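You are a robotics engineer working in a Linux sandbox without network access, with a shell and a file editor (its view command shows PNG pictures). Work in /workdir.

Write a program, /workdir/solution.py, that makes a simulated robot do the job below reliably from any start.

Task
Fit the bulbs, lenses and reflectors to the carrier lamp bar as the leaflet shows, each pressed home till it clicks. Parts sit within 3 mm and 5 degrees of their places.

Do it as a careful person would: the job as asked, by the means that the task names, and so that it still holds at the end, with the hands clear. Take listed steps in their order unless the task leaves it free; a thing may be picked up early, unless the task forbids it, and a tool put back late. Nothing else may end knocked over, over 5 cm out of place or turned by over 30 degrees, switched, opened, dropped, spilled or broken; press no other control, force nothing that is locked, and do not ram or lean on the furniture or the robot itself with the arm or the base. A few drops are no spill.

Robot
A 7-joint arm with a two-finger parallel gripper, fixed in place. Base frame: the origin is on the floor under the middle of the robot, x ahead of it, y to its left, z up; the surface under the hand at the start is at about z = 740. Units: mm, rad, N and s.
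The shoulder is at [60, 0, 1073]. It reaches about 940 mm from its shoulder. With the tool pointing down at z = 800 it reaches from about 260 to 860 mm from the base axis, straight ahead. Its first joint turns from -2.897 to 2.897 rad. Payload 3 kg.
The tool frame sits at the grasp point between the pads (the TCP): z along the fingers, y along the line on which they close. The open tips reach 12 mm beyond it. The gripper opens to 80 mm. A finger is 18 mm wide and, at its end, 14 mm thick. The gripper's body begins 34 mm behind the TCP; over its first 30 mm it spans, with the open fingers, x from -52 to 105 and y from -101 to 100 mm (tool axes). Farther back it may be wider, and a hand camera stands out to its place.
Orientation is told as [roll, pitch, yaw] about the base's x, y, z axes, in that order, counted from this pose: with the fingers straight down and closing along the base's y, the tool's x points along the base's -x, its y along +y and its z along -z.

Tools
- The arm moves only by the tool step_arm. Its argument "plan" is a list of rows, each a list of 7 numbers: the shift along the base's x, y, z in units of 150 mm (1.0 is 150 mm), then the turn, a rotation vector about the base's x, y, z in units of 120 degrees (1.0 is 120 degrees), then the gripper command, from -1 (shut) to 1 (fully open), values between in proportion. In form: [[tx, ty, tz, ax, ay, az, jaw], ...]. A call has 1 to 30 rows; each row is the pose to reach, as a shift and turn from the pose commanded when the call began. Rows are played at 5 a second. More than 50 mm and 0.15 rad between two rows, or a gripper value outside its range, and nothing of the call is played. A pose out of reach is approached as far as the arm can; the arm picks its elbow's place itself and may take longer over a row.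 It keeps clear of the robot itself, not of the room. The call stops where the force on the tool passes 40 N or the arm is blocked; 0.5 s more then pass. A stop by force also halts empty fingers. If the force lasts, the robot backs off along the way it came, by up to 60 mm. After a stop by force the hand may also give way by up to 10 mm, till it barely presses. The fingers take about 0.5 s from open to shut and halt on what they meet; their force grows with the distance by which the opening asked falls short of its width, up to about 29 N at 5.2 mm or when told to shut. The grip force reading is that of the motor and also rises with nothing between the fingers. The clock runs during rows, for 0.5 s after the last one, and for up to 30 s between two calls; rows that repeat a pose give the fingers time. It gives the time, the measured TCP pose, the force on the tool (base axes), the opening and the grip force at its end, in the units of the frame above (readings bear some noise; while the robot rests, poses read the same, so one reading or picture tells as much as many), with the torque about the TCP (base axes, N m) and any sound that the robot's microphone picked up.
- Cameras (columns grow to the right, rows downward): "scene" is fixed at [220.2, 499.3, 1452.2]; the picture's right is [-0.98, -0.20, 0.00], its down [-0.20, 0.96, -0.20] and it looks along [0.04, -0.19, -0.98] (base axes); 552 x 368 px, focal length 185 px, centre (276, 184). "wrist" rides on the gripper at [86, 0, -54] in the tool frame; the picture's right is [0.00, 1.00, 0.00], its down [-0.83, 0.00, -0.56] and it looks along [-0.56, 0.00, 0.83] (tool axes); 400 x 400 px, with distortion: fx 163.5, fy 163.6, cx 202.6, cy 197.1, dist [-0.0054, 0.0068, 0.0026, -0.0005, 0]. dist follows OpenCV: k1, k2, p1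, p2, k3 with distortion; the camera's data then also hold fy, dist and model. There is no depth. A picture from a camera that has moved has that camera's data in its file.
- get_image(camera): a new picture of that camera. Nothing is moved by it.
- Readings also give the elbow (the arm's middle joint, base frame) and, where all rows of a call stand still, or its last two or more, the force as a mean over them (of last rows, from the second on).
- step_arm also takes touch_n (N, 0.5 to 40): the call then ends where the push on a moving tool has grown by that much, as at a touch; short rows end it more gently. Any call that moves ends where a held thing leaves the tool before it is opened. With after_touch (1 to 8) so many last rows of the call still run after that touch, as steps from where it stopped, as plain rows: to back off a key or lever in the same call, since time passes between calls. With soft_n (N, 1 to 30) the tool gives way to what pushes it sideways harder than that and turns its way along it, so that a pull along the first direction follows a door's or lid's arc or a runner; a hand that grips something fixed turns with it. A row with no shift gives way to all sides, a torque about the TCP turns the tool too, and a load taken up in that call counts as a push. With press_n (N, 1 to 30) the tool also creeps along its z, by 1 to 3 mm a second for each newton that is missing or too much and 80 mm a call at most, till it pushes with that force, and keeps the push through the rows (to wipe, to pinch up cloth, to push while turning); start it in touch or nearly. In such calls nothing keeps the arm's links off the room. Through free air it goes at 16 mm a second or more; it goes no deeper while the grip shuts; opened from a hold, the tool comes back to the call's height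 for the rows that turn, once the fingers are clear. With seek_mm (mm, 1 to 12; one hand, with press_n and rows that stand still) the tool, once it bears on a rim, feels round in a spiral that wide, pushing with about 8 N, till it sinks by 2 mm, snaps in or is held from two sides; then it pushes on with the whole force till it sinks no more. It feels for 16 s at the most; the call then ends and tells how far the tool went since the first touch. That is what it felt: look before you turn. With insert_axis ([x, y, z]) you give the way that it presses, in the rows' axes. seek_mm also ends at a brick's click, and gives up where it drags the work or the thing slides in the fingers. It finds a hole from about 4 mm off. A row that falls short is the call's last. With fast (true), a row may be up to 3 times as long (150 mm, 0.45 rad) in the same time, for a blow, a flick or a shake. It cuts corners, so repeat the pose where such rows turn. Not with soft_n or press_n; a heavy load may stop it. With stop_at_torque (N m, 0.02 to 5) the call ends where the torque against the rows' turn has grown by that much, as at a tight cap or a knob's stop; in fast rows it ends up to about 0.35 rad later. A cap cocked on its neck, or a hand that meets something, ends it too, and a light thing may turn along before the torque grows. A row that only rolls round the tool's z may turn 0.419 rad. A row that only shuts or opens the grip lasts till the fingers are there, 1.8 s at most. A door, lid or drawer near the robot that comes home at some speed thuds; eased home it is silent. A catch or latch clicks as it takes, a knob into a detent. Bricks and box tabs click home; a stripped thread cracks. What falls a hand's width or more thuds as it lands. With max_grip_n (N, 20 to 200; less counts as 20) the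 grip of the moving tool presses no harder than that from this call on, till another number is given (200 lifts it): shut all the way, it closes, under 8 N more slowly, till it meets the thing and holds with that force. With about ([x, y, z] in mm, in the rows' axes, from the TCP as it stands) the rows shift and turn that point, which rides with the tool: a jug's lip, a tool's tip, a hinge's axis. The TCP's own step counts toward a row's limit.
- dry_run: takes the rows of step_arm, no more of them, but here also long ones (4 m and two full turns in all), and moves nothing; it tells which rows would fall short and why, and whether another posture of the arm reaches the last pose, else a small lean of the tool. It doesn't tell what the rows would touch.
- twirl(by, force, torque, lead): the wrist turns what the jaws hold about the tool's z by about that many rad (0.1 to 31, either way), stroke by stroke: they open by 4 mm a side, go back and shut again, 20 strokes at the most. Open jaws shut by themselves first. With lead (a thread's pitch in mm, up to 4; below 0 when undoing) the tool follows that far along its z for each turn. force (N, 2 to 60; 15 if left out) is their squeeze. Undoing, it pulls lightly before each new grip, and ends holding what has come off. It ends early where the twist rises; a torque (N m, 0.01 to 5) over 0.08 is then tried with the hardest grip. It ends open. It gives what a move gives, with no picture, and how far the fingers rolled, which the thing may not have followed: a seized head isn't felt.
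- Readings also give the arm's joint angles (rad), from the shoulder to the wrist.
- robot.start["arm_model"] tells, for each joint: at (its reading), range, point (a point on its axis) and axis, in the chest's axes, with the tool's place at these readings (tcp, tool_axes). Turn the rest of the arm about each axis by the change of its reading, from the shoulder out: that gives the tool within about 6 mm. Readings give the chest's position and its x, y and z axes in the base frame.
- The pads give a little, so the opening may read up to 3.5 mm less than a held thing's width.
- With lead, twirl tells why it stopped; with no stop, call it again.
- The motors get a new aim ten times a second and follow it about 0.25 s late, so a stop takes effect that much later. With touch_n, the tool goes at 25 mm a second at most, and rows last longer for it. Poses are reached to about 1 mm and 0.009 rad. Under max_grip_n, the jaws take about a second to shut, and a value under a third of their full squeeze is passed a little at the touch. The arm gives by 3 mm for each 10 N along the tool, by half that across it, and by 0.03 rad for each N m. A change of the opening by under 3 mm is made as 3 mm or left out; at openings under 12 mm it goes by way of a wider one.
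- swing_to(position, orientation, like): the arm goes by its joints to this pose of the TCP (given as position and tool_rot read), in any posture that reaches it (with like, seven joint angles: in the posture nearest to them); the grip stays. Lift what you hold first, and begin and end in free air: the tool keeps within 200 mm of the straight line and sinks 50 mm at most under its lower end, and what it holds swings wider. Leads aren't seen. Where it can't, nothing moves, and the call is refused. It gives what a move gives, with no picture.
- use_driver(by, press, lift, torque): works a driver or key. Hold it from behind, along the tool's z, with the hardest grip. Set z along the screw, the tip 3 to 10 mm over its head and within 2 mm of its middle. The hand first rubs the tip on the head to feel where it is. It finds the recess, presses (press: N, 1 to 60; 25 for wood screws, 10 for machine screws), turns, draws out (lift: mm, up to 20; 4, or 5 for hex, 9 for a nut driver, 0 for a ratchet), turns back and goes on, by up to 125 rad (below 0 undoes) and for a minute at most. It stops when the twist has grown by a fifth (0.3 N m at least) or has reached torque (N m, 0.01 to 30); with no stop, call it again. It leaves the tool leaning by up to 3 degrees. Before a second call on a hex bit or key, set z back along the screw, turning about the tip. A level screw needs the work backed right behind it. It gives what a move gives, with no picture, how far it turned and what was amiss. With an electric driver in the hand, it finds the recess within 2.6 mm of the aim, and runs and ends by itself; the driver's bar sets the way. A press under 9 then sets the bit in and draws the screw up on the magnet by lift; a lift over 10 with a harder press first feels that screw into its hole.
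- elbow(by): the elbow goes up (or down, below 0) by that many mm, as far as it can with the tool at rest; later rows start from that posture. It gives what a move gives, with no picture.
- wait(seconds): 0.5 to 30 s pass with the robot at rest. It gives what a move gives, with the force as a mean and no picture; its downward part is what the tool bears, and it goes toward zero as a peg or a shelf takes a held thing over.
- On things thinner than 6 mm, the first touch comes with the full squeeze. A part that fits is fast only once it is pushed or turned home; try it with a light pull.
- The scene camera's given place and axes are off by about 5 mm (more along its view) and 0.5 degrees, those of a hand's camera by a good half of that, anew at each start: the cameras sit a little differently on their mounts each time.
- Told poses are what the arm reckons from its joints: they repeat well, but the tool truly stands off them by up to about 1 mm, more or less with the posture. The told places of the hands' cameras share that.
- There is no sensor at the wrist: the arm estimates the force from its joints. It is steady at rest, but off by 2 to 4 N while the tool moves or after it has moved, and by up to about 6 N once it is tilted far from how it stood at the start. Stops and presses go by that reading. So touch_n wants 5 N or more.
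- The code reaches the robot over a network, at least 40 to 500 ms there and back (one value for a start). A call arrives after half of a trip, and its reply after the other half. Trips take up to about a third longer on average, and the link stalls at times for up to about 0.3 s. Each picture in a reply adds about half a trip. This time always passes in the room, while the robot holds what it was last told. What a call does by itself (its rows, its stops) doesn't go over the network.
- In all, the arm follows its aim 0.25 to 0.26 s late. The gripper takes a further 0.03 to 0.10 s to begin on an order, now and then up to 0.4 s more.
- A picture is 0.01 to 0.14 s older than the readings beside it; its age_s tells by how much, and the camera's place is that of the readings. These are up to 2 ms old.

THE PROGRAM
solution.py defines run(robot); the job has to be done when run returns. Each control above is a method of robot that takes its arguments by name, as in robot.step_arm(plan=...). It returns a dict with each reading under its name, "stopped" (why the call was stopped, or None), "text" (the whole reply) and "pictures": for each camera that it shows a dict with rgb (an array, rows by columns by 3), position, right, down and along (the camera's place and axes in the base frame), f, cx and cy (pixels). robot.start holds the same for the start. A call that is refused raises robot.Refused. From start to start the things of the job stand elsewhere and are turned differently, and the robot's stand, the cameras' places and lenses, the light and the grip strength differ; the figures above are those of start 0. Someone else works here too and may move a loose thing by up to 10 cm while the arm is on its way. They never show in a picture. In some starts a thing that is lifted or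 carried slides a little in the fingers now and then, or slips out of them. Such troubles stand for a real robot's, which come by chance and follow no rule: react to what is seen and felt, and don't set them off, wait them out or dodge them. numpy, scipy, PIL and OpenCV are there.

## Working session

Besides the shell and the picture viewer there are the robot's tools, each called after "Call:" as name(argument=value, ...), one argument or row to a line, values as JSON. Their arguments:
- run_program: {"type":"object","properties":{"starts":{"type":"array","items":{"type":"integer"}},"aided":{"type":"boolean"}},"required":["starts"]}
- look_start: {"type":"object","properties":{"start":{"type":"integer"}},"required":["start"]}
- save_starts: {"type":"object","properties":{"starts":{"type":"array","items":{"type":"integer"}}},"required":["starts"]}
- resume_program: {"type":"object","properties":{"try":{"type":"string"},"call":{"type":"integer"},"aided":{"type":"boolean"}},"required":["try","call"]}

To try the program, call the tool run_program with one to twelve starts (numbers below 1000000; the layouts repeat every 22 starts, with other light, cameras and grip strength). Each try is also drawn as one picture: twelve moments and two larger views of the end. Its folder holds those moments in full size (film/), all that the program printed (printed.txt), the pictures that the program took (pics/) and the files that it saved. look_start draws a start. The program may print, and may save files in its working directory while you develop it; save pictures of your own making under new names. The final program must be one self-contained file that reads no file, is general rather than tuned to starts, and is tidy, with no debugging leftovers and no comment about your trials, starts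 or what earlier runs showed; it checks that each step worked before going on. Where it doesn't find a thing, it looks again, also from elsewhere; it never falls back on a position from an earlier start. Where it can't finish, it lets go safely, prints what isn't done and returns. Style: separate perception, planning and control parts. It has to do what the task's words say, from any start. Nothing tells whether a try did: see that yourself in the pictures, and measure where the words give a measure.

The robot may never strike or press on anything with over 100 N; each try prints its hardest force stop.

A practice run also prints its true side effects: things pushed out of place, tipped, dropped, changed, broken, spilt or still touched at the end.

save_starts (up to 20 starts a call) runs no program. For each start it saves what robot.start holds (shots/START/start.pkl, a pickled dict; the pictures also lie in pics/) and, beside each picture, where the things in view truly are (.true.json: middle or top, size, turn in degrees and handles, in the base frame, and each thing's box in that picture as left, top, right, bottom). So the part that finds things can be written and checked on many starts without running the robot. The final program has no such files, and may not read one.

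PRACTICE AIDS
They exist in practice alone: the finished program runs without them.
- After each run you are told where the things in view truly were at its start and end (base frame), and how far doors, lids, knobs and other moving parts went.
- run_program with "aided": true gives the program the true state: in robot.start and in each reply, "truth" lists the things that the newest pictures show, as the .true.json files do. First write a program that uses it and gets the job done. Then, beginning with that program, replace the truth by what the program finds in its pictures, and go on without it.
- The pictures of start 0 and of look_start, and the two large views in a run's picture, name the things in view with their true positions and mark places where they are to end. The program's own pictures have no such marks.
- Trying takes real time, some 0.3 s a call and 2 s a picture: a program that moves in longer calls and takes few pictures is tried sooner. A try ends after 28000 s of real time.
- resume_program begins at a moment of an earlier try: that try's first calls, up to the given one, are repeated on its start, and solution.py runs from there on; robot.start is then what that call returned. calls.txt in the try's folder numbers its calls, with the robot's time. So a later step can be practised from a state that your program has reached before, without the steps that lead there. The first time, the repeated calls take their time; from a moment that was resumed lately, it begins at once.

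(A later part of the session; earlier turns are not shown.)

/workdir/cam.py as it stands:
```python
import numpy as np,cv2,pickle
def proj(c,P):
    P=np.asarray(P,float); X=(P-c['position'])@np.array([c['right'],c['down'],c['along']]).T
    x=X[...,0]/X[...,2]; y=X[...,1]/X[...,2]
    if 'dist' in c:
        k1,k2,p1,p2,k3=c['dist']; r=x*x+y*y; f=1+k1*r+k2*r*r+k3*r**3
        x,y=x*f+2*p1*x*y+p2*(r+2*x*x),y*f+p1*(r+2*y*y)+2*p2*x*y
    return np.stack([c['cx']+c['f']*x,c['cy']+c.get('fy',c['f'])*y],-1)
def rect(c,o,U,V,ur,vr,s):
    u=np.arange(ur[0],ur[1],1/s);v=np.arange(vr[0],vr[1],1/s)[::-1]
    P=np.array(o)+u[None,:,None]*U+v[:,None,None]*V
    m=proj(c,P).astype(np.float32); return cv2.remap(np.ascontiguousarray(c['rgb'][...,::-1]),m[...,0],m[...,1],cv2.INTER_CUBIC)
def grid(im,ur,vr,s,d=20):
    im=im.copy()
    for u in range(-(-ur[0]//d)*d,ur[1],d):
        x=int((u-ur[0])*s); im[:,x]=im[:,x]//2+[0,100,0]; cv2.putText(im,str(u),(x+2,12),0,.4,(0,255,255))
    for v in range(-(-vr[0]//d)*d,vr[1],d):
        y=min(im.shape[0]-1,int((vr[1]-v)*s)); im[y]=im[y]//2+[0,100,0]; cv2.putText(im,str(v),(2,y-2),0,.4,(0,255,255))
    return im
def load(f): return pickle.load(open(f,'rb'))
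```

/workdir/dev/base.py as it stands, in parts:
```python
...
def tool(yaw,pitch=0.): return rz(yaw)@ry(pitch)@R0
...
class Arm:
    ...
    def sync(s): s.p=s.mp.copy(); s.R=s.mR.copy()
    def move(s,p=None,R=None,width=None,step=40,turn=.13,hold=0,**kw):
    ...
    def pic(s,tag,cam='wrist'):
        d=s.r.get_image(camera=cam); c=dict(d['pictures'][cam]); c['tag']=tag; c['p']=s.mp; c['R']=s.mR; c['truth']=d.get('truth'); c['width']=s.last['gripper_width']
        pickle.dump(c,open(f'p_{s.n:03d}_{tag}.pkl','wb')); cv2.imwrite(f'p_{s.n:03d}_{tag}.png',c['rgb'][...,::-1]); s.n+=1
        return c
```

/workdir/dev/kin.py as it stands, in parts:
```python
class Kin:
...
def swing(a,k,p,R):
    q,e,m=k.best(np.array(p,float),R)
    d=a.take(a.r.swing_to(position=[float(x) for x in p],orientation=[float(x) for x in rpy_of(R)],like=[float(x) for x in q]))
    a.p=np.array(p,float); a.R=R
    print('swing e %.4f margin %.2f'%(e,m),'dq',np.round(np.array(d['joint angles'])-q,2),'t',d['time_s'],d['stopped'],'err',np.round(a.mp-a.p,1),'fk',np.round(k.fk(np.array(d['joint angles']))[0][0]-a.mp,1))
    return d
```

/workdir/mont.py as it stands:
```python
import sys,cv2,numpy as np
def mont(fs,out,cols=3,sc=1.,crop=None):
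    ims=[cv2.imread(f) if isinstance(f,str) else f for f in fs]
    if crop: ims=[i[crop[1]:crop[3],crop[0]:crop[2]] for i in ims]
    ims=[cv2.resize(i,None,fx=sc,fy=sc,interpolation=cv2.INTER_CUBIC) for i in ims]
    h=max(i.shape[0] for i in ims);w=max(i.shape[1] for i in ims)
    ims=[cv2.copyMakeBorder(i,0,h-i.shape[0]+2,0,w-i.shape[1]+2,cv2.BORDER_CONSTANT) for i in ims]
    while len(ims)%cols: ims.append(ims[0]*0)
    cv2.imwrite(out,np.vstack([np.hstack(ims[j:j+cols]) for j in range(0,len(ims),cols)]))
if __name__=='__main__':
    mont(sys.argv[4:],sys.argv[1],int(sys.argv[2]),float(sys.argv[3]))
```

View /workdir/v/a.png

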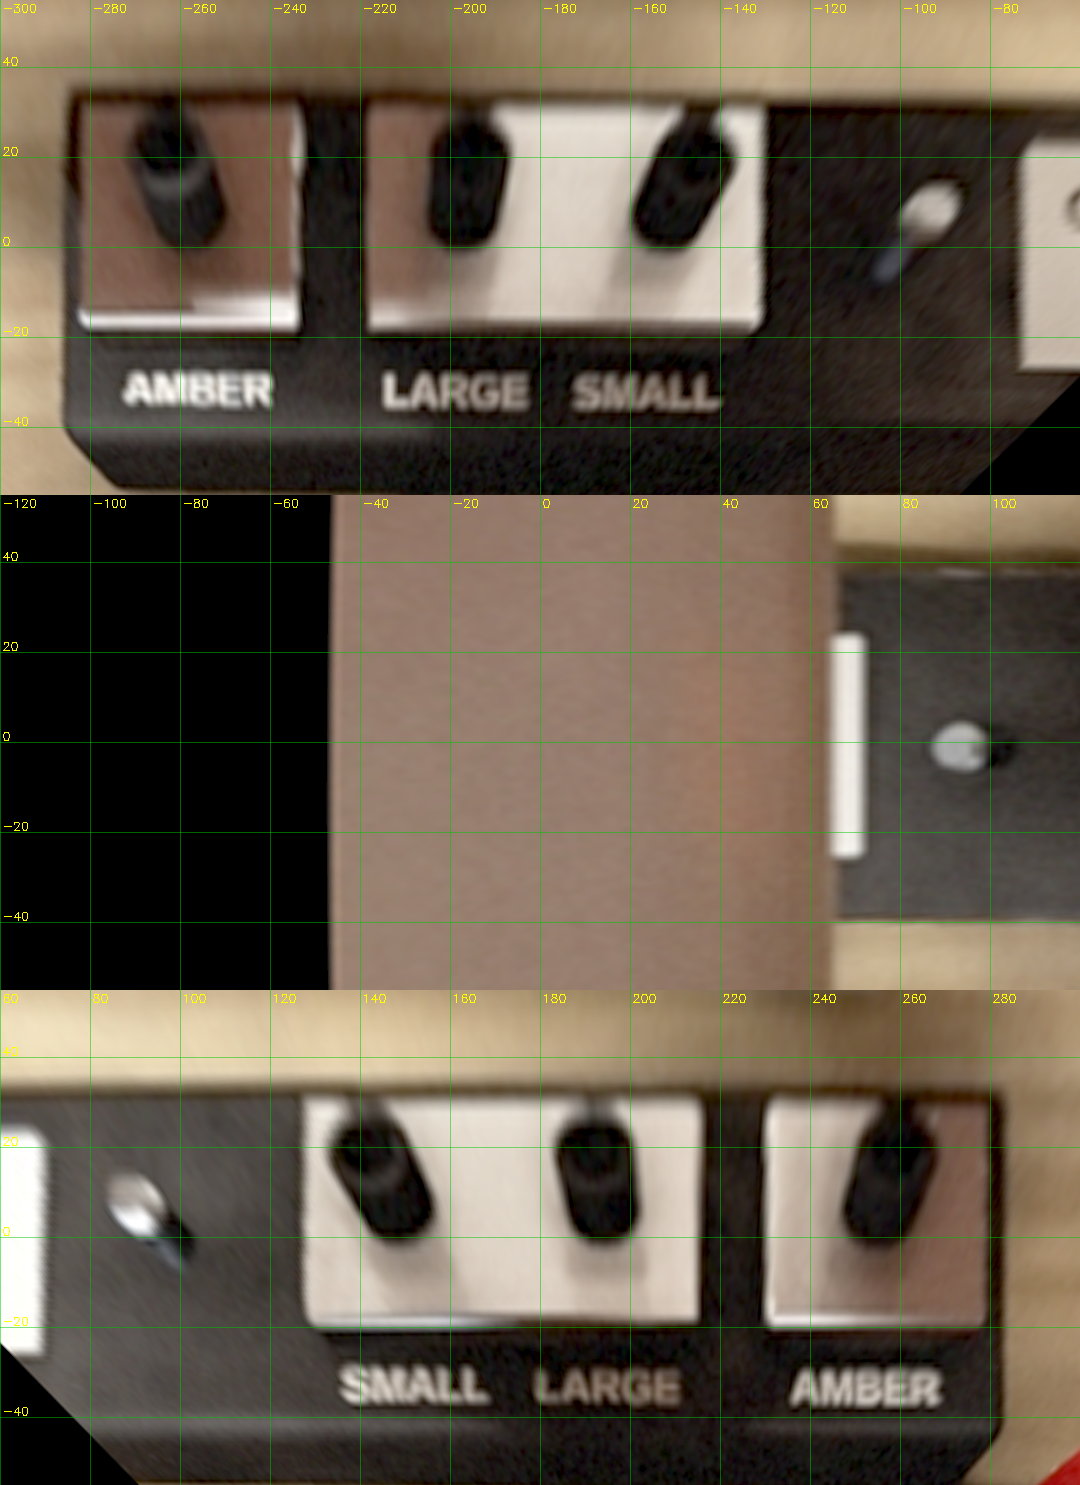

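```bash
cd /workdir; cat > fitbar.py <<'E'
import numpy as np,cv2,glob,sys
from scipy.spatial.transform import Rotation as Rot
from scipy.optimize import least_squares
from scipy.ndimage import map_coordinates
from cam import *
def rz(a): return Rot.from_rotvec([0,0,a]).as_matrix()
def corr(c,h):
    R=np.array([c['right'],c['down'],c['along']]).T; R2=R@Rot.from_rotvec(h[3:6]/200).as_matrix()
    d=dict(c); d['position']=c['position']+R@h[:3]; d['right'],d['down'],d['along']=R2.T; return d
def seg(a,b,n,m=.08): 
    t=np.linspace(m,1-m,n)[:,None]; return np.array(a)*(1-t)+np.array(b)*t
G0=dict(zt=22,lu=72,lv=25,lv0=0,zp=28,pv=6,pw=24.5,a0=232,a1=281,r0=129,r1=216,zs=38,sr=8,s1=150,s2=195,s3=257,sv=6,su=97,stv=2,stz=30,str=5,bw=42,bl=290,zb=20)
K=list(G0)
def model(g,cam):
    out=[]
    def rectangle(u0,u1,v0,v1,z,pol,tag,zn=None):
        C=np.array([[u0,v0,z],[u1,v0,z],[u1,v1,z],[u0,v1,z]],float)
        for i in range(4):
            a,b=C[i],C[(i+1)%4]; t=(b-a)/np.linalg.norm(b-a); n=np.array([t[1],-t[0],0])
            P=seg(a,b,14); vis=((cam-P)@n<0) if tag!='label' else np.ones(14,bool)
            out.append((P,np.tile(n,(14,1)),np.full(14,pol),vis,[tag]*14))
    rectangle(-g['lu'],g['lu'],g['lv0']-g['lv'],g['lv0']+g['lv'],g['zt'],1,'label')
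    for s in (-1,1):
        for a,b in (('a0','a1'),('r0','r1')):
            u=sorted([s*g[a],s*g[b]]); rectangle(*u,g['pv']-g['pw'],g['pv']+g['pw'],g['zp'],1,'plate')
        for u,v,r,z0,z1,pol,tag in [(s*g[k],g['sv'],g['sr'],g['zp'],g['zs'],-1,'sock') for k in('s1','s2','s3')]+[(s*g['su'],g['stv'],g['str'],g['stz'],g['stz'],1,'stud')]:
            a=np.arange(16)*np.pi/8; n=np.c_[np.cos(a),np.sin(a),0*a]; P=n*r+[u,v,0]; near=(n@(cam-[u,v,0]))>r
            P[:,2]=np.where(near,z0,z1); out.append((P,n,np.full(16,pol),~near if tag=='stud' else np.ones(16,bool),[tag]*16))
    rectangle(-g['bl'],g['bl'],-g['bw'],g['bw'],g['zb'],-1,'body')
    return [np.concatenate(x) for x in zip(*out)]
def measure(c,P,N,pol,r):
    im=cv2.GaussianBlur(c['rgb'].astype(np.float32).mean(2),(0,0),.6)
    T=np.cross(N,[0,0,1.]); p=proj(c,P); t=proj(c,P+T*.1)-p; t/=np.linalg.norm(t,axis=1)[:,None]; n=np.c_[t[:,1],-t[:,0]]; n*=np.sign(((proj(c,P+N*.1)-p)*n).sum(1))[:,None]
    s=np.arange(-r-1,r+1.01,.25); q=p[:,None]+s[None,:,None]*n[:,None]
    pr=sum(map_coordinates(im,[(q+k*t[:,None])[...,1],(q+k*t[:,None])[...,0]],order=1) for k in(-1,0,1))/3
    gr=(pr[:,:-8]-pr[:,8:])*pol[:,None]; s=s[4:-4]; i=gr.argmax(1); mx=gr.max(1)
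    w=np.maximum(gr-.6*mx[:,None],0)*(abs(s[None]-s[i][:,None])<2); d=(w*s).sum(1)/(w.sum(1)+1e-9)
    ok=(mx>10)&(i>0)&(i<len(s)-1)&(p[:,0]>8)&(p[:,0]<392)&(p[:,1]>8)&(p[:,1]<232)&((P-c['position'])@c['along']>30)
    return p+d[:,None]*n,n,ok
def fit(cs,pose,free=K,G=G0,h0=np.zeros(6)):
    nv=len(cs); x=np.r_[pose,h0,[G[k] for k in free],0,np.zeros(3*nv)]; nf=len(free)
    def un(x):
        g=dict(G); g.update(zip(free,x[9:9+nf])); R=rz(x[2]/200); o=np.array([x[0],x[1],740]); vs=[]
        for i,c in enumerate(cs):
            d=corr(c,x[3:9]); d['position']=d['position']+x[10+nf+3*i:13+nf+3*i]; vs.append(d)
        return g,R,o,vs
    for r in (7,5,3,2,2):
        g,R,o,vs=un(x); M=[]
        for c in vs:
            cam=R.T@(c['position']-o); P,N,pol,vis,tag=model(g,cam); m,n,ok=measure(c,P@R.T+o,N@R.T,pol,r); M.append((cam,m,n,ok&vis,pol,tag))
        def res(x,det=False):
            g,R,o,vs=un(x); E=[]
            for c,(cam,m,n,ok,pol,tag) in zip(vs,M):
                P=model(g,cam)[0]; E.append((((proj(c,P@R.T+o)-m)*n).sum(1)+pol*x[9+nf])[ok])
            if det: return E
            return np.r_[np.concatenate(E),x[10+nf:]*1.,(x[9:9+nf]-[G[k] for k in free])*.03]
        x=least_squares(res,x,loss='cauchy',f_scale=max(.3,r/6),max_nfev=8).x
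    E=res(x,True); g=un(x)[0]
    print('pose',x[:2].round(2),np.degrees(x[2]/200).round(2),'he',x[3:9].round(2),'bleed',x[9+nf].round(2)); print({k:round(float(g[k]),2) for k in free}); print(x[10+nf:].reshape(-1,3).round(1).tolist())
    for t in('label','plate','sock','stud','body'):
        e=np.concatenate([e[m[5][m[3]]==t] for e,m in zip(E,M)]); print(t,len(e),np.median(abs(e)).round(2),end='; ')
    return x,un(x)
if __name__=='__main__':
    cs=[load(f) for f in sorted(glob.glob('runs/006_start2/p_*bar.pkl')+glob.glob('runs/006_start2/p_*stud.pkl'))]
    fit(cs,[382,533,np.radians(-48)*200],h0=np.array([-2.,0,0,0,0,0]))
E
python3 fitbar.py
```

```text
pose [382.55 533.48] -48.3 he [-1.59 -0.63 -2.64 -0.93 -0.02 -0.28] bleed 0.23
{'zt': 24.18, 'lu': 65.26, 'lv': 25.21, 'lv0': -0.18, 'zp': 29.89, 'pv': -0.33, 'pw': 23.18, 'a0': 232.39, 'a1': 278.04, 'r0': 132.29, 'r1': 215.83, 'zs': 37.62, 'sr': 8.5, 's1': 152.04, 's2': 196.13, 's3': 255.12, 'sv': -0.3, 'su': 96.01, 'stv': -0.3, 'stz': 31.19, 'str': 4.17, 'bw': 41.58, 'bl': 289.03, 'zb': 22.27}
[[0.3, 0.2, -0.2], [0.5, -0.0, -0.1], [0.0, 0.2, 0.1], [-0.1, -0.3, 0.1], [-0.3, 0.1, -0.4], [-0.1, -0.2, 0.0], [-0.3, -0.2, -0.4], [0.2, 0.2, 0.3], [0.1, 0.0, 0.1], [-0.0, 0.0, 0.2], [-0.2, -0.1, -0.3]]
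label 239 0.07; plate 649 0.18; sock 383 0.23; stud 78 0.24; body 162 0.15; 
```

```bash
cd /workdir; cat >> dev/base.py <<'E'
STD={'stopped','text','time_s','position','tool_rot','wrist_force','moment','gripper_width','grasp_force','joint angles','elbow',"joints allow a turn about the tool's z of",'chest position','chest axes','truth','pictures'}
def brief(a,tag=''):
    d=a.last; print(tag,'p',d['position'],'e',np.round(a.mp-a.p,1).tolist(),'F',d['wrist_force'],'w',d['gripper_width'],d['grasp_force'],d['stopped'] or '',{k:v for k,v in d.items() if k not in STD} or '')
def truth(c,name,near):
    t=[x for x in c['truth'] if name in x['name']]
    if t: x=min(t,key=lambda x:np.linalg.norm(np.array(x['centre'][:2])-near[:2])); print('   truth',x['name'],x['centre'],x['yaw'],x['tilt'],x['foot_top_z'])
Z=np.array([0,0,1.])
def hd(a): return np.array([np.cos(a),np.sin(a),0])
BO=np.array([382.55,533.48,740]); BY=np.radians(-48.3)
def barp(u,v,z): return BO+u*hd(BY)+v*hd(BY+np.pi/2)+z*Z
E
cat > dev/e4.py <<'E'
def run(robot):
    a=Arm(robot); k=Kin(robot.start)
    y=np.radians(45)
    for pit in (0,45):
        swing(a,k,[250,530,850],tool(y,np.radians(pit))); a.move([250,530,765],width=30,hold=2); brief(a)
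        a.move([250,530,745],step=1,touch_n=5); brief(a,'touch%d'%pit); a.move([250,530,850])
    R=tool(y,np.radians(45)); c=np.array([323,450,756.5])+hd(y)*8
    a.move(c+Z*40,R,width=40,hold=2); a.pic('amb'); a.move(c+Z*15); a.pic('amb'); a.move(c,hold=2); brief(a); a.pic('amb')
    a.move(width=0,hold=2); brief(a,'grip'); a.pic('grip')
    a.move(c+Z*100); brief(a); truth(a.pic('lift'),'amber b',c)
    y=BY+np.pi/2; R=tool(y,np.radians(-45)); s=barp(-255,0,38)
    t=s+Z*27-hd(y)*7
    swing(a,k,t+Z*80,R); brief(a); truth(a.pic('turned'),'amber b',s)
    a.move(t+Z*4,hold=2); a.move(a.p+(t+Z*4-a.mp)*.7,hold=2); brief(a); truth(a.pic('above'),'amber b',s)
    for i in range(14):
        a.move(a.p-Z*1.5,hold=2); brief(a)
        if i%3==2: truth(a.pic('in'),'amber b',s)
        if a.last['wrist_force'][2]>30 or a.last['stopped']: break
    a.move(width=40,hold=2); brief(a); truth(a.pic('open'),'amber b',s)
    a.move(a.p+Z*40-hd(y)*20); truth(a.pic('open'),'amber b',s)
E
cat dev/base.py dev/kin.py dev/e4.py > solution.py
```

```text
(no output)
```

Call:
run_program(
  starts=[2],
  aided=true,
)

```text
start 2: the program ran to its end; ended at 58 s after 45 calls; force stops 2, the hardest at 106 N; side effects: none; picture: runs/007_start2/film.png
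truly, at the start (base frame, mm): carrier lamp bar middle [382.0, 533.0, 759.0], turned -48.0 degrees; small bulb middle [253.0, 299.0, 747.0], turned -25.0 degrees; large bulb middle [161.0, 561.0, 749.0], turned 150.0 degrees; amber bulb middle [349.0, 374.0, 749.0], turned -125.0 degrees; small bulb middle [197.0, 334.0, 747.0], turned -31.0 degrees; large bulb middle [575.0, 144.0, 749.0], turned -8.0 degrees; amber bulb middle [323.0, 450.0, 749.0], turned 45.0 degrees; round reflector middle [75.0, 433.0, 746.0], turned 4.0 degrees; red lens middle [-23.0, 614.0, 765.0], turned 56.0 degrees; amber lens middle [28.0, 713.0, 765.0], turned 69.0 degrees; round reflector middle [551.0, 0.0, 746.0], turned -24.0 degrees; red lens middle [529.0, 228.0, 765.0], turned 128.0 degrees; amber lens middle [657.0, 218.0, 765.0], turned -132.0 degrees; bulb block middle [356.0, 285.0, 747.0], turned -45.0 degrees; bulb block middle [214.0, 426.0, 747.0], turned -45.0 degrees
truly, at the end (base frame, mm): carrier lamp bar middle [382.0, 533.0, 759.0], turned -48.0 degrees; small bulb middle [253.0, 299.0, 747.0], turned -25.0 degrees; amber bulb middle [349.0, 374.0, 749.0], turned -125.0 degrees; small bulb middle [197.0, 334.0, 747.0], turned -31.0 degrees; large bulb middle [575.0, 144.0, 749.0], turned -8.0 degrees; amber bulb middle [274.0, 823.0, 750.0], turned -31.0 degrees; red lens middle [-23.0, 614.0, 765.0], turned 56.0 degrees; amber lens middle [28.0, 713.0, 765.0], turned 69.0 degrees; round reflector middle [551.0, 0.0, 746.0], turned -24.0 degrees; red lens middle [529.0, 228.0, 765.0], turned 128.0 degrees; amber lens middle [657.0, 218.0, 765.0], turned -132.0 degrees; bulb block middle [214.0, 426.0, 747.0], turned -45.0 degrees; leaflet middle [587.0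, 630.0, 873.0], turned -52.0 degrees
{'mean force': [0.0, -0.3, 1.55], 'stops so far': '2, the hardest at 106 N'}
 p [207.1, 719.9, 806.4] e [-0.3, 0.6, 1.9] F [0.2, -0.9, 4.9] w 16.5 38.9  {'mean force': [0.06, -0.99, 4.85], 'stops so far': '2, the hardest at 106 N'}
   truth amber bulb [219.0, 729.0, 797.0] -138.0 5 [777.0, 816.0]
 p [207.1, 719.9, 806.4] e [-0.3, 0.6, 3.4] F [0.1, -1.5, 6.8] w 16.5 39.3  {'mean force': [0.03, -1.46, 6.78], 'stops so far': '2, the hardest at 106 N'}
 p [207.1, 719.9, 806.4] e [-0.3, 0.6, 4.9] F [-0.2, -2.3, 10.7] w 16.5 39.1  {'mean force': [-0.19, -2.5, 10.51], 'stops so far': '2, the hardest at 106 N'}
 p [207.2, 720.0, 806.3] e [-0.2, 0.7, 6.3] F [-0.1, -2.6, 12.5] w 16.5 39.2  {'mean force': [-0.12, -2.69, 12.44], 'stops so far': '2, the hardest at 106 N'}
   truth amber bulb [219.0, 729.0, 797.0] -138.0 5 [777.0, 816.0]
 p [207.6, 720.4, 806.2] e [0.2, 1.1, 7.7] F [1.0, -0.9, 15.2] w 16.5 39.5  {'mean force': [0.77, -1.53, 15.3], 'stops so far': '2, the hardest at 106 N'}
 p [207.6, 720.4, 806.2] e [0.2, 1.1, 9.2] F [0.9, -1.5, 17.1] w 16.5 39.2  {'mean force': [0.8, -1.51, 17.19], 'stops so far': '2, the hardest at 106 N'}
 p [207.8, 720.6, 805.8] e [0.4, 1.3, 10.3] F [1.0, -1.4, 20.3] w 16.5 38.9  {'mean force': [1.03, -1.54, 20.13], 'stops so far': '2, the hardest at 106 N'}
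   truth amber bulb [219.0, 730.0, 797.0] -138.0 8 [777.0, 817.0]
 p [207.7, 720.6, 805.8] e [0.3, 1.3, 11.8] F [1.9, -0.8, 21.7] w 16.3 39.4  {'mean force': [1.81, -0.73, 21.79], 'stops so far': '2, the hardest at 106 N'}
 p [208.2, 721.4, 805.5] e [0.8, 2.1, 13.0] F [1.4, 0.6, 23.0] w 16.5 39.1  {'mean force': [1.56, 0.42, 22.92], 'stops so far': '2, the hardest at 106 N'}
 p [207.9, 721.4, 804.4] e [0.5, 2.1, 13.4] F [2.0, 0.1, 24.2] w 16.3 38.9  {'mean force': [2.21, -0.31, 24.41], 'stops so far': '2, the hardest at 106 N'}
   truth amber bulb [220.0, 731.0, 797.0] -138.0 11 [776.0, 817.0]
 p [208.4, 721.8, 803.3] e [1.0, 2.5, 13.8] F [2.4, 0.3, 25.7] w 16.3 38.7  {'mean force': [2.33, 0.4, 25.64], 'stops so far': '2, the hardest at 106 N'}
 p [207.9, 721.5, 802.0] e [0.5, 2.2, 14.0] F [2.4, 1.2, 26.0] w 16.1 39.0  {'mean force': [2.31, 1.22, 26.01], 'stops so far': '2, the hardest at 106 N'}
 p [207.9, 721.7, 801.8] e [0.5, 2.4, 13.8] F [0.4, -0.2, -0.7] w 40.5 0.1  {'mean force': [0.3, -0.21, -0.62], 'stops so far': '2, the hardest at 106 N'}
   truth amber bulb [274.0, 823.0, 750.0] -31.0 91 [737.0, 762.0]
   truth amber bulb [274.0, 823.0, 750.0] -31.0 91 [737.0, 762.0]
```

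```bash
cd /workdir; head -22 runs/007_start2/printed.txt | cut -c1-330; python3 -c "
from mont import *
import glob
f=sorted(glob.glob('runs/007_start2/p_*.png'))
mont([cv2.imread(x)[330:170:-1,290:110:-1] for x in [f[i] for i in (0,1,2,3,4,5,6,10)]],'v/b.png',4,2.3)
"
```

```text
swing e 0.0000 margin 0.86 dq [-0.03  0.    0.03  0.   -0.02  0.    0.01] t 2.2 None err [-0.2 -0.2  0.3] fk [-1.   0.  -0.6]
 p [249.6, 530.5, 764.9] e [-0.4, 0.5, -0.1] F [0.7, -0.3, 1.2] w 30.4 0.0  {'mean force': [0.78, -0.01, 0.86]}
touch0 p [250.2, 529.9, 752.6] e [0.0, 0.0, 0.0] F [1.0, -0.9, 0.4] w 30.4 0.1 stopped in row 16: the force on the tool changed by as much as was asked; the commanded pose now lies on the row's line, as far along as the tool got {'stopped in row 16': "the force on the tool changed by as much as was asked; the commanded pose now 
swing e 0.0000 margin 0.93 dq [-0.02 -0.    0.03  0.   -0.02 -0.01  0.01] t 11.5 None err [0.2 0.3 0.3] fk [-0.8  0.2 -0.3]
 p [249.9, 530.0, 769.2] e [0.0, 0.0, 0.0] F [1.8, 0.7, -0.1] w 30.4 0.0 stopped in row 5: the force on the tool passed its limit at 106 N (the readings are from after the stop); the commanded pose is now the measured one {'mean force': [2.21, -0.5, 15.09], 'stops so far': '1, the hardest at 106 N', 'stopped in row 5': 'the forc
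touch45 p [250.3, 530.3, 768.8] e [0.0, 0.0, 0.0] F [1.4, 0.4, 1.6] w 30.4 0.0 stopped in row 4: the force on the tool changed by as much as was asked; the commanded pose now lies on the row's line, as far along as the tool got {'stops so far': '1, the hardest at 106 N', 'stopped in row 4': "the force on the tool changed by as m
 p [329.1, 456.1, 765.3] e [0.4, 0.4, 8.8] F [-7.6, -12.0, 30.2] w 40.5 0.1  {'mean force': [-8.02, -12.79, 31.1], 'stops so far': '1, the hardest at 106 N'}
grip p [329.7, 457.3, 767.2] e [0.0, 0.0, 0.0] F [1.4, 0.0, 1.8] w 16.3 39.4 stopped in row 3: the force on the tool passed its limit at 46 N (the readings are from after the stop); the commanded pose is now the measured one {'mean force': [-7.72, -12.27, 31.79], 'stops so far': '2, the hardest at 106 N', 'stopped in row 3': 'th
 p [328.1, 454.7, 855.3] e [-0.6, -1.0, -1.2] F [2.4, 0.7, 0.3] w 16.5 39.1  {'stops so far': '2, the hardest at 106 N'}
   truth amber bulb [322.0, 448.0, 840.0] 45.0 92 [830.0, 850.0]
swing e 0.0000 margin 0.65 dq [ 0.01  0.01 -0.    0.    0.06 -0.   -0.05] t 29.3 None err [-0.1 -0.   0.2] fk [-0.2 -0.1  0. ]
 p [207.6, 719.2, 885.2] e [-0.1, -0.0, 0.2] F [2.0, -0.2, -1.8] w 16.5 39.1  {'stops so far': '2, the hardest at 106 N'}
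   truth amber bulb [219.0, 729.0, 876.0] -138.0 5 [856.0, 895.0]
 p [207.5, 719.7, 809.0] e [0.1, 0.4, 0.0] F [1.6, -0.4, -1.4] w 16.5 39.6  {'mean force': [1.52, -0.39, -1.38], 'stops so far': '2, the hardest at 106 N'}
   truth amber bulb [219.0, 729.0, 799.0] -138.0 5 [780.0, 819.0]
 p [207.3, 719.7, 808.3] e [-0.1, 0.4, 0.8] F [1.6, 0.4, -0.7] w 16.5 39.4  {'mean force': [1.66, 0.37, -0.77], 'stops so far': '2, the hardest at 106 N'}
 p [207.1, 720.0, 806.5] e [-0.3, 0.7, 0.5] F [0.1, -0.2, 1.8] w 16.5 38.4  {'mean force': [0.0, -0.3, 1.55], 'stops so far': '2, the hardest at 106 N'}
 p [207.1, 719.9, 806.4] e [-0.3, 0.6, 1.9] F [0.2, -0.9, 4.9] w 16.5 38.9  {'mean force': [0.06, -0.99, 4.85], 'stops so far': '2, the hardest at 106 N'}
   truth amber bulb [219.0, 729.0, 797.0] -138.0 5 [777.0, 816.0]
 p [207.1, 719.9, 806.4] e [-0.3, 0.6, 3.4] F [0.1, -1.5, 6.8] w 16.5 39.3  {'mean force': [0.03, -1.46, 6.78], 'stops so far': '2, the hardest at 106 N'}
 p [207.1, 719.9, 806.4] e [-0.3, 0.6, 4.9] F [-0.2, -2.3, 10.7] w 16.5 39.1  {'mean force': [-0.19, -2.5, 10.51], 'stops so far': '2, the hardest at 106 N'}
 p [207.2, 720.0, 806.3] e [-0.2, 0.7, 6.3] F [-0.1, -2.6, 12.5] w 16.5 39.2  {'mean force': [-0.12, -2.69, 12.44], 'stops so far': '2, the hardest at 106 N'}
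```

View /workdir/v/b.png

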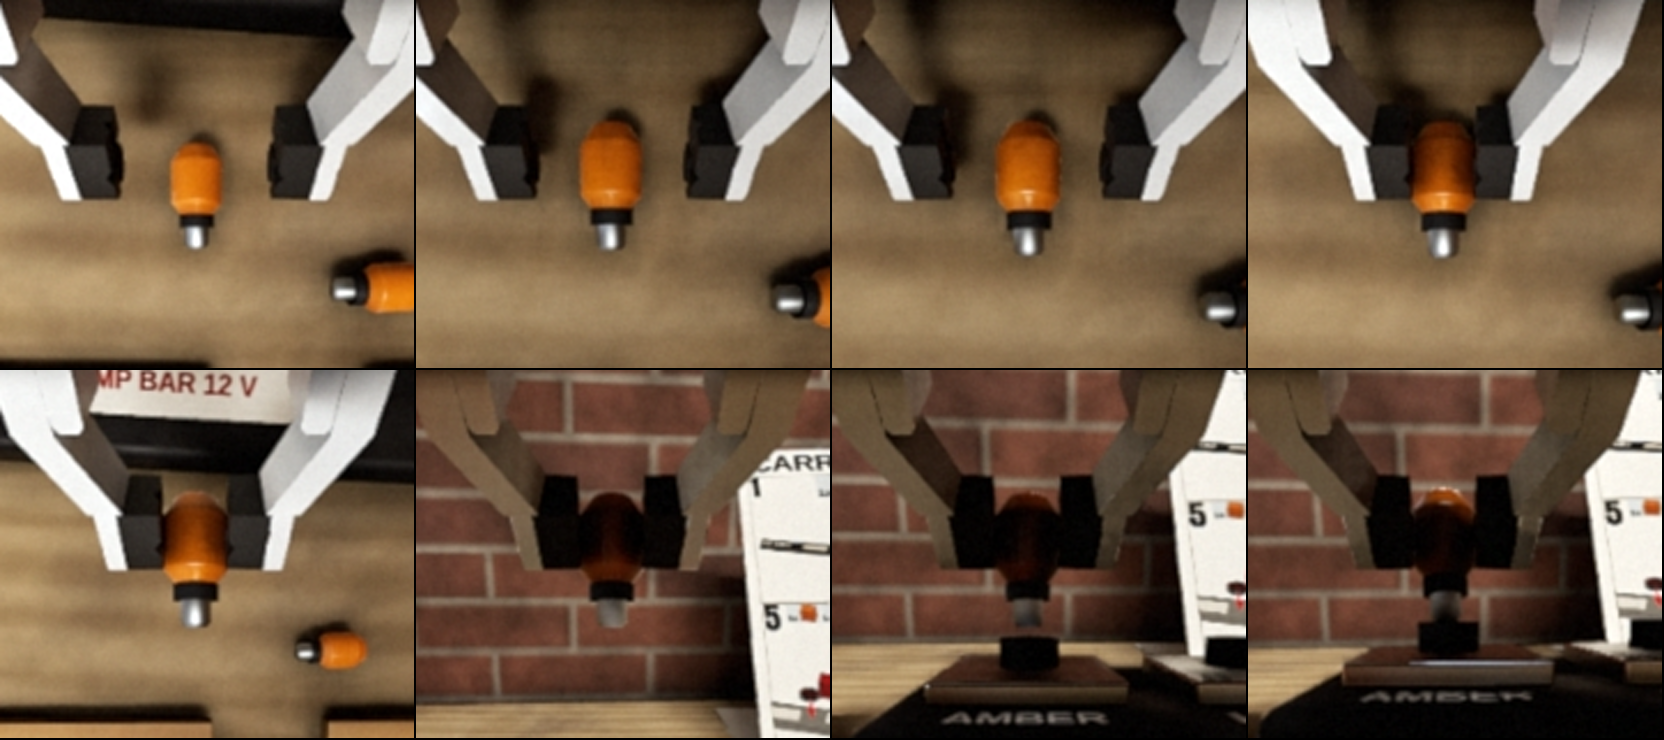

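```bash
cd /workdir; python3 - <<'E'
s=open('dev/base.py').read()
s=s.replace("d['stopped'] or '',{k:v for k,v in d.items() if k not in STD} or '')","(d['stopped'] or '')[:90],{k:v for k,v in d.items() if k not in STD and k!='mean force' and not k.startswith('stop')} or '')")
open('dev/base.py','w').write(s)
E
cat > dev/e5.py <<'E'
def run(robot):
    a=Arm(robot); k=Kin(robot.start)
    for pit,z0,y,xy in ((48,775,100,(60,700)),(55,785,100,(60,700)),(62,790,100,(60,700)),(-25,775,135,(90,790)),(-40,795,135,(90,790)),(-50,810,135,(90,790))):
        xy=barp(-100,-110,0)[:2] if pit>0 else barp(-200,-110,0)[:2]; y=-48.3 if pit>0 else 131.7
        if pit>0: xy=barp(-330,110,0)[:2]; y=131.7
        else: xy=barp(-430,110,0)[:2]; y=131.7
        if pit>0: xy=barp(200,110,0)[:2]; y=-48.3
        else: xy=barp(330,90,0)[:2]; y=-48.3
        try: swing(a,k,[*xy,880],tool(np.radians(y),np.radians(pit)))
        except robot.Refused as e: print(e); continue
        a.move([*xy,z0+30],width=30,hold=1)
        a.move([*xy,745],step=3,touch_n=6); brief(a,'touch%d'%pit); a.move([*xy,900])
    y=np.radians(60); R=tool(y,np.radians(48)); c=np.array([161,561,757])+hd(y)*7
    swing(a,k,c+Z*110,R)
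    a.move(c+Z*40,R,width=40,hold=2); a.pic('b'); a.move(c,step=4,touch_n=6); brief(a); a.pic('b')
    a.move(width=0,hold=2); brief(a,'grip'); a.pic('grip')
    a.move(c+Z*100); brief(a); truth(a.pic('lift'),'large b',c)
    y=BY+np.pi/2; R=tool(y,np.radians(-42)); s=barp(-196,0,38)
    t=s+Z*26-hd(y)*7.5
    swing(a,k,t+Z*80,R); brief(a); truth(a.pic('turned'),'large b',s); print(s)
    a.move(t+Z*4,hold=2); brief(a); truth(a.pic('above'),'large b',s)
    for i in range(14):
        a.move(a.p-Z*1.5,hold=2); brief(a)
        if i%3==2: truth(a.pic('in'),'large b',s)
        if a.last['wrist_force'][2]>28 or a.last['stopped']: break
    a.move(width=30,hold=2); brief(a); truth(a.pic('open'),'large b',s)
    a.move(a.p+Z*40-hd(y)*20); truth(a.pic('open'),'large b',s)
E
cat dev/base.py dev/kin.py dev/e5.py > solution.py
```

```text
(no output)
```

Call:
run_program(
  starts=[2],
  aided=true,
)

```text
start 2: the program ran to its end; ended at 89 s after 59 calls; force stops 2, the hardest at 40 N; side effects: none; picture: runs/008_start2/film.png
truly, at the start (base frame, mm): carrier lamp bar middle [382.0, 533.0, 759.0], turned -48.0 degrees; small bulb middle [253.0, 299.0, 747.0], turned -25.0 degrees; large bulb middle [161.0, 561.0, 749.0], turned 150.0 degrees; amber bulb middle [349.0, 374.0, 749.0], turned -125.0 degrees; small bulb middle [197.0, 334.0, 747.0], turned -31.0 degrees; large bulb middle [575.0, 144.0, 749.0], turned -8.0 degrees; amber bulb middle [323.0, 450.0, 749.0], turned 45.0 degrees; round reflector middle [75.0, 433.0, 746.0], turned 4.0 degrees; red lens middle [-23.0, 614.0, 765.0], turned 56.0 degrees; amber lens middle [28.0, 713.0, 765.0], turned 69.0 degrees; round reflector middle [551.0, 0.0, 746.0], turned -24.0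 degrees; red lens middle [529.0, 228.0, 765.0], turned 128.0 degrees; amber lens middle [657.0, 218.0, 765.0], turned -132.0 degrees; bulb block middle [356.0, 285.0, 747.0], turned -45.0 degrees; bulb block middle [214.0, 426.0, 747.0], turned -45.0 degrees
truly, at the end (base frame, mm): carrier lamp bar middle [382.0, 533.0, 759.0], turned -48.0 degrees; small bulb middle [253.0, 299.0, 747.0], turned -25.0 degrees; large bulb middle [251.0, 679.0, 789.0], turned -149.0 degrees; amber bulb middle [349.0, 374.0, 749.0], turned -125.0 degrees; small bulb middle [197.0, 334.0, 747.0], turned -31.0 degrees; large bulb middle [575.0, 144.0, 749.0], turned -8.0 degrees; amber bulb middle [323.0, 450.0, 749.0], turned 45.0 degrees; red lens middle [-23.0, 614.0, 765.0], turned 56.0 degrees; amber lens middle [28.0, 713.0, 765.0], turned 69.0 degrees; round reflector middle [551.0, 0.0, 746.0], turned -24.0 degrees; red lens middle [529.0, 228.0, 765.0], turned 128.0 degrees; amber lens middle [657.0, 218.0, 765.0], turned -132.0 degrees; bulb block middle [214.0, 426.0, 747.0], turned -45.0 degrees; leaflet middle [612.0, 653.0, 873.0], turned -46.0 degrees; bulb block middle [356.0, 285.0, 747.0], turned -45.0 degrees
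 was asked; the commanded po 
swing e 0.0000 margin 0.85 dq [-0.02  0.    0.03 -0.   -0.02 -0.    0.01] t 49.5 None err [-0.7  0.   0.1] fk [-0.4  0.3 -0.3]
 p [164.7, 567.2, 756.7] e [0.2, 0.1, -0.3] F [1.1, 0.6, 1.9] w 40.5 0.0  
grip p [164.7, 567.3, 756.8] e [0.2, 0.2, -0.2] F [1.1, 0.8, 2.0] w 17.7 39.4  
 p [164.6, 566.7, 857.3] e [0.1, -0.4, 0.3] F [1.9, 0.3, 0.5] w 17.7 39.0  
   truth large bulb [162.0, 561.0, 850.0] 140.0 92 [838.0, 862.0]
swing e 0.0000 margin 0.57 dq [ 0.01  0.01 -0.   -0.    0.02  0.   -0.01] t 61.8 None err [-0.5  0.1 -0.4] fk [-1.1  0.5  0.1]
 p [246.1, 674.9, 883.6] e [-0.5, 0.1, -0.4] F [-0.1, -0.2, -0.7] w 17.7 39.3  
   truth large bulb [252.0, 679.0, 877.0] -149.0 2 [858.0, 897.0]
[252.16485049 679.82108373 778.        ]
 p [246.9, 674.6, 807.8] e [0.3, -0.2, -0.2] F [0.7, -0.1, -0.9] w 17.7 39.3  
   truth large bulb [253.0, 679.0, 802.0] -149.0 2 [782.0, 821.0]
 p [246.7, 674.7, 806.8] e [0.1, -0.1, 0.3] F [0.2, -0.4, 0.4] w 17.7 39.0  
 p [246.9, 674.8, 804.5] e [0.3, -0.0, -0.5] F [0.3, 0.1, 0.8] w 17.7 38.4  
 p [246.8, 674.6, 803.9] e [0.2, -0.2, 0.4] F [1.1, -0.3, 0.1] w 17.7 39.0  
   truth large bulb [253.0, 679.0, 798.0] -149.0 2 [778.0, 817.0]
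 p [246.8, 674.8, 801.7] e [0.2, -0.0, -0.3] F [0.7, 0.5, -0.1] w 17.7 39.2  
 p [247.0, 674.7, 800.8] e [0.4, -0.1, 0.3] F [-0.2, 0.3, 0.1] w 17.7 38.5  
 p [246.8, 674.7, 798.9] e [0.2, -0.1, -0.1] F [0.4, -0.2, -1.0] w 17.7 39.0  
   truth large bulb [253.0, 679.0, 793.0] -149.0 2 [774.0, 812.0]
 p [246.4, 674.8, 797.9] e [-0.2, -0.0, 0.4] F [-0.8, -0.9, -0.3] w 17.7 39.3  
 p [246.3, 674.9, 796.9] e [-0.3, 0.1, 0.9] F [-1.4, -1.2, 2.7] w 17.7 39.3  
 p [246.3, 674.9, 796.9] e [-0.3, 0.1, 2.4] F [-1.2, -1.4, 4.6] w 17.7 38.7  
   truth large bulb [252.0, 679.0, 791.0] -149.0 2 [772.0, 810.0]
 p [246.2, 675.1, 796.7] e [-0.4, 0.3, 3.7] F [-1.2, -2.4, 8.7] w 17.7 39.1  
 p [246.1, 675.2, 796.6] e [-0.5, 0.4, 5.1] F [-1.3, -3.2, 10.7] w 17.7 38.8  
 p [246.1, 675.2, 796.5] e [-0.5, 0.4, 6.5] F [-1.2, -3.9, 12.6] w 17.7 39.2  
   truth large bulb [252.0, 679.0, 790.0] -149.0 2 [771.0, 809.0]
 p [246.1, 675.2, 796.4] e [-0.5, 0.4, 7.9] F [-1.2, -5.0, 16.6] w 17.7 39.3  
 p [246.0, 674.5, 795.4] e [-0.6, -0.3, 8.4] F [-1.2, -6.5, 16.7] w 17.7 38.9  {'heard': 'snap'}
 p [246.3, 675.0, 795.5] e [-0.3, 0.2, 8.5] F [-0.4, -0.5, -2.0] w 29.6 0.0  
   truth large bulb [251.0, 679.0, 789.0] -149.0 0 [771.0, 808.0]
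   truth large bulb [251.0, 679.0, 789.0] -149.0 0 [771.0, 808.0]
```

```bash
cd /workdir; d=$(ls -d runs/*|tail -1); grep -v '^swing' $d/printed.txt | cut -c1-200 | head -32; grep -c . $d/calls.txt
```

```text
touch48 p [599.5, 457.2, 842.8] e [0.0, 0.0, 0.0] F [0.5, 0.1, 0.1] w 30.4 0.1 stopped in row 9: the force on the tool changed by as much as was asked; the commanded pos 
touch55 p [598.8, 457.8, 821.7] e [0.0, 0.0, 0.0] F [1.3, 0.4, 0.6] w 30.4 0.0 stopped in row 4: the force on the tool changed by as much as was asked; the commanded pos 
touch62 p [598.3, 456.8, 818.0] e [0.0, 0.0, 0.0] F [-0.2, -0.8, 1.6] w 30.4 0.0 stopped in row 3: the force on the tool changed by as much as was asked; the commanded pos 
touch-25 p [669.3, 346.7, 755.1] e [0.0, 0.0, 0.0] F [1.3, -0.2, 2.0] w 30.4 0.1 stopped in row 19: the force on the tool changed by as much as was asked; the commanded po 
touch-40 p [669.6, 347.0, 762.9] e [0.0, 0.0, 0.0] F [0.1, 0.5, 1.0] w 30.4 0.2 stopped in row 23: the force on the tool changed by as much as was asked; the commanded po 
touch-50 p [669.2, 347.7, 780.7] e [0.0, 0.0, 0.0] F [2.0, -0.6, 1.3] w 30.4 0.2 stopped in row 22: the force on the tool changed by as much as was asked; the commanded po 
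 p [164.7, 567.2, 756.7] e [0.2, 0.1, -0.3] F [1.1, 0.6, 1.9] w 40.5 0.0  
grip p [164.7, 567.3, 756.8] e [0.2, 0.2, -0.2] F [1.1, 0.8, 2.0] w 17.7 39.4  
 p [164.6, 566.7, 857.3] e [0.1, -0.4, 0.3] F [1.9, 0.3, 0.5] w 17.7 39.0  
   truth large bulb [162.0, 561.0, 850.0] 140.0 92 [838.0, 862.0]
 p [246.1, 674.9, 883.6] e [-0.5, 0.1, -0.4] F [-0.1, -0.2, -0.7] w 17.7 39.3  
   truth large bulb [252.0, 679.0, 877.0] -149.0 2 [858.0, 897.0]
[252.16485049 679.82108373 778.        ]
 p [246.9, 674.6, 807.8] e [0.3, -0.2, -0.2] F [0.7, -0.1, -0.9] w 17.7 39.3  
   truth large bulb [253.0, 679.0, 802.0] -149.0 2 [782.0, 821.0]
 p [246.7, 674.7, 806.8] e [0.1, -0.1, 0.3] F [0.2, -0.4, 0.4] w 17.7 39.0  
 p [246.9, 674.8, 804.5] e [0.3, -0.0, -0.5] F [0.3, 0.1, 0.8] w 17.7 38.4  
 p [246.8, 674.6, 803.9] e [0.2, -0.2, 0.4] F [1.1, -0.3, 0.1] w 17.7 39.0  
   truth large bulb [253.0, 679.0, 798.0] -149.0 2 [778.0, 817.0]
 p [246.8, 674.8, 801.7] e [0.2, -0.0, -0.3] F [0.7, 0.5, -0.1] w 17.7 39.2  
 p [247.0, 674.7, 800.8] e [0.4, -0.1, 0.3] F [-0.2, 0.3, 0.1] w 17.7 38.5  
 p [246.8, 674.7, 798.9] e [0.2, -0.1, -0.1] F [0.4, -0.2, -1.0] w 17.7 39.0  
   truth large bulb [253.0, 679.0, 793.0] -149.0 2 [774.0, 812.0]
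 p [246.4, 674.8, 797.9] e [-0.2, -0.0, 0.4] F [-0.8, -0.9, -0.3] w 17.7 39.3  
 p [246.3, 674.9, 796.9] e [-0.3, 0.1, 0.9] F [-1.4, -1.2, 2.7] w 17.7 39.3  
 p [246.3, 674.9, 796.9] e [-0.3, 0.1, 2.4] F [-1.2, -1.4, 4.6] w 17.7 38.7  
   truth large bulb [252.0, 679.0, 791.0] -149.0 2 [772.0, 810.0]
 p [246.2, 675.1, 796.7] e [-0.4, 0.3, 3.7] F [-1.2, -2.4, 8.7] w 17.7 39.1  
 p [246.1, 675.2, 796.6] e [-0.5, 0.4, 5.1] F [-1.3, -3.2, 10.7] w 17.7 38.8  
 p [246.1, 675.2, 796.5] e [-0.5, 0.4, 6.5] F [-1.2, -3.9, 12.6] w 17.7 39.2  
   truth large bulb [252.0, 679.0, 790.0] -149.0 2 [771.0, 809.0]
 p [246.1, 675.2, 796.4] e [-0.5, 0.4, 7.9] F [-1.2, -5.0, 16.6] w 17.7 39.3  
59
```

```bash
cd /workdir; cat > dev/e6.py <<'E'
def run(robot):
    a=Arm(robot); k=Kin(robot.start)
    def fit(name,c,yaw,gz,u,ty,off,seek):
        c=np.array([*c,740+gz]); R=tool(np.radians(yaw))
        swing(a,k,[*c[:2],900],R); a.move([*c[:2],830],width=80,hold=2); a.pic('pre'); a.move(c,step=4,touch_n=6); brief(a)
        a.move(width=0,hold=2); brief(a,'grip'); a.pic('grip'); a.move([*c[:2],900]); truth(a.pic('lift'),name,c)
        t=barp(u+off[0],off[1],24+gz); swing(a,k,[*t[:2],900],tool(BY+ty)); a.move(t+Z*12,hold=2); truth(a.pic('above'),name,t); print('target',barp(u,0,24+gz).round(1))
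        a.move(t-Z*5,step=2,touch_n=5); brief(a,'touch'); truth(a.pic('touch'),name,t)
        if seek:
            t0=a.last['time_s']; d=a.move(press_n=25,seek_mm=4,hold=2); brief(a,'seek %.1f'%(d['time_s']-t0)); a.sync()
        else:
          for i in range(8):
            a.move(a.p-Z*2,hold=2); brief(a)
            if a.last['wrist_force'][2]>28 or a.last['stopped'] or 'heard' in a.last: break
        truth(a.pic('in'),name,t)
        a.move(width=70,hold=2); a.move(a.p+Z*70); truth(a.pic('open'),name,t); a.move([*a.p[:2],900])
    fit('amber l',(28,713),69,32,-255,np.pi,(0,0),0)
    fit('red l',(-23,614),56,32,-174,np.pi,(2,1.5),1)
    fit('refl',(75,433),80,14,-96,np.pi,(0,0),0)
    fit('amber l',(657,218),48,32,255,0,(1.2,0),0)
    fit('refl',(551,0),0,14,96,0,(2,2),1)
E
cat dev/base.py dev/kin.py dev/e6.py > solution.py
```

```text
(no output)
```

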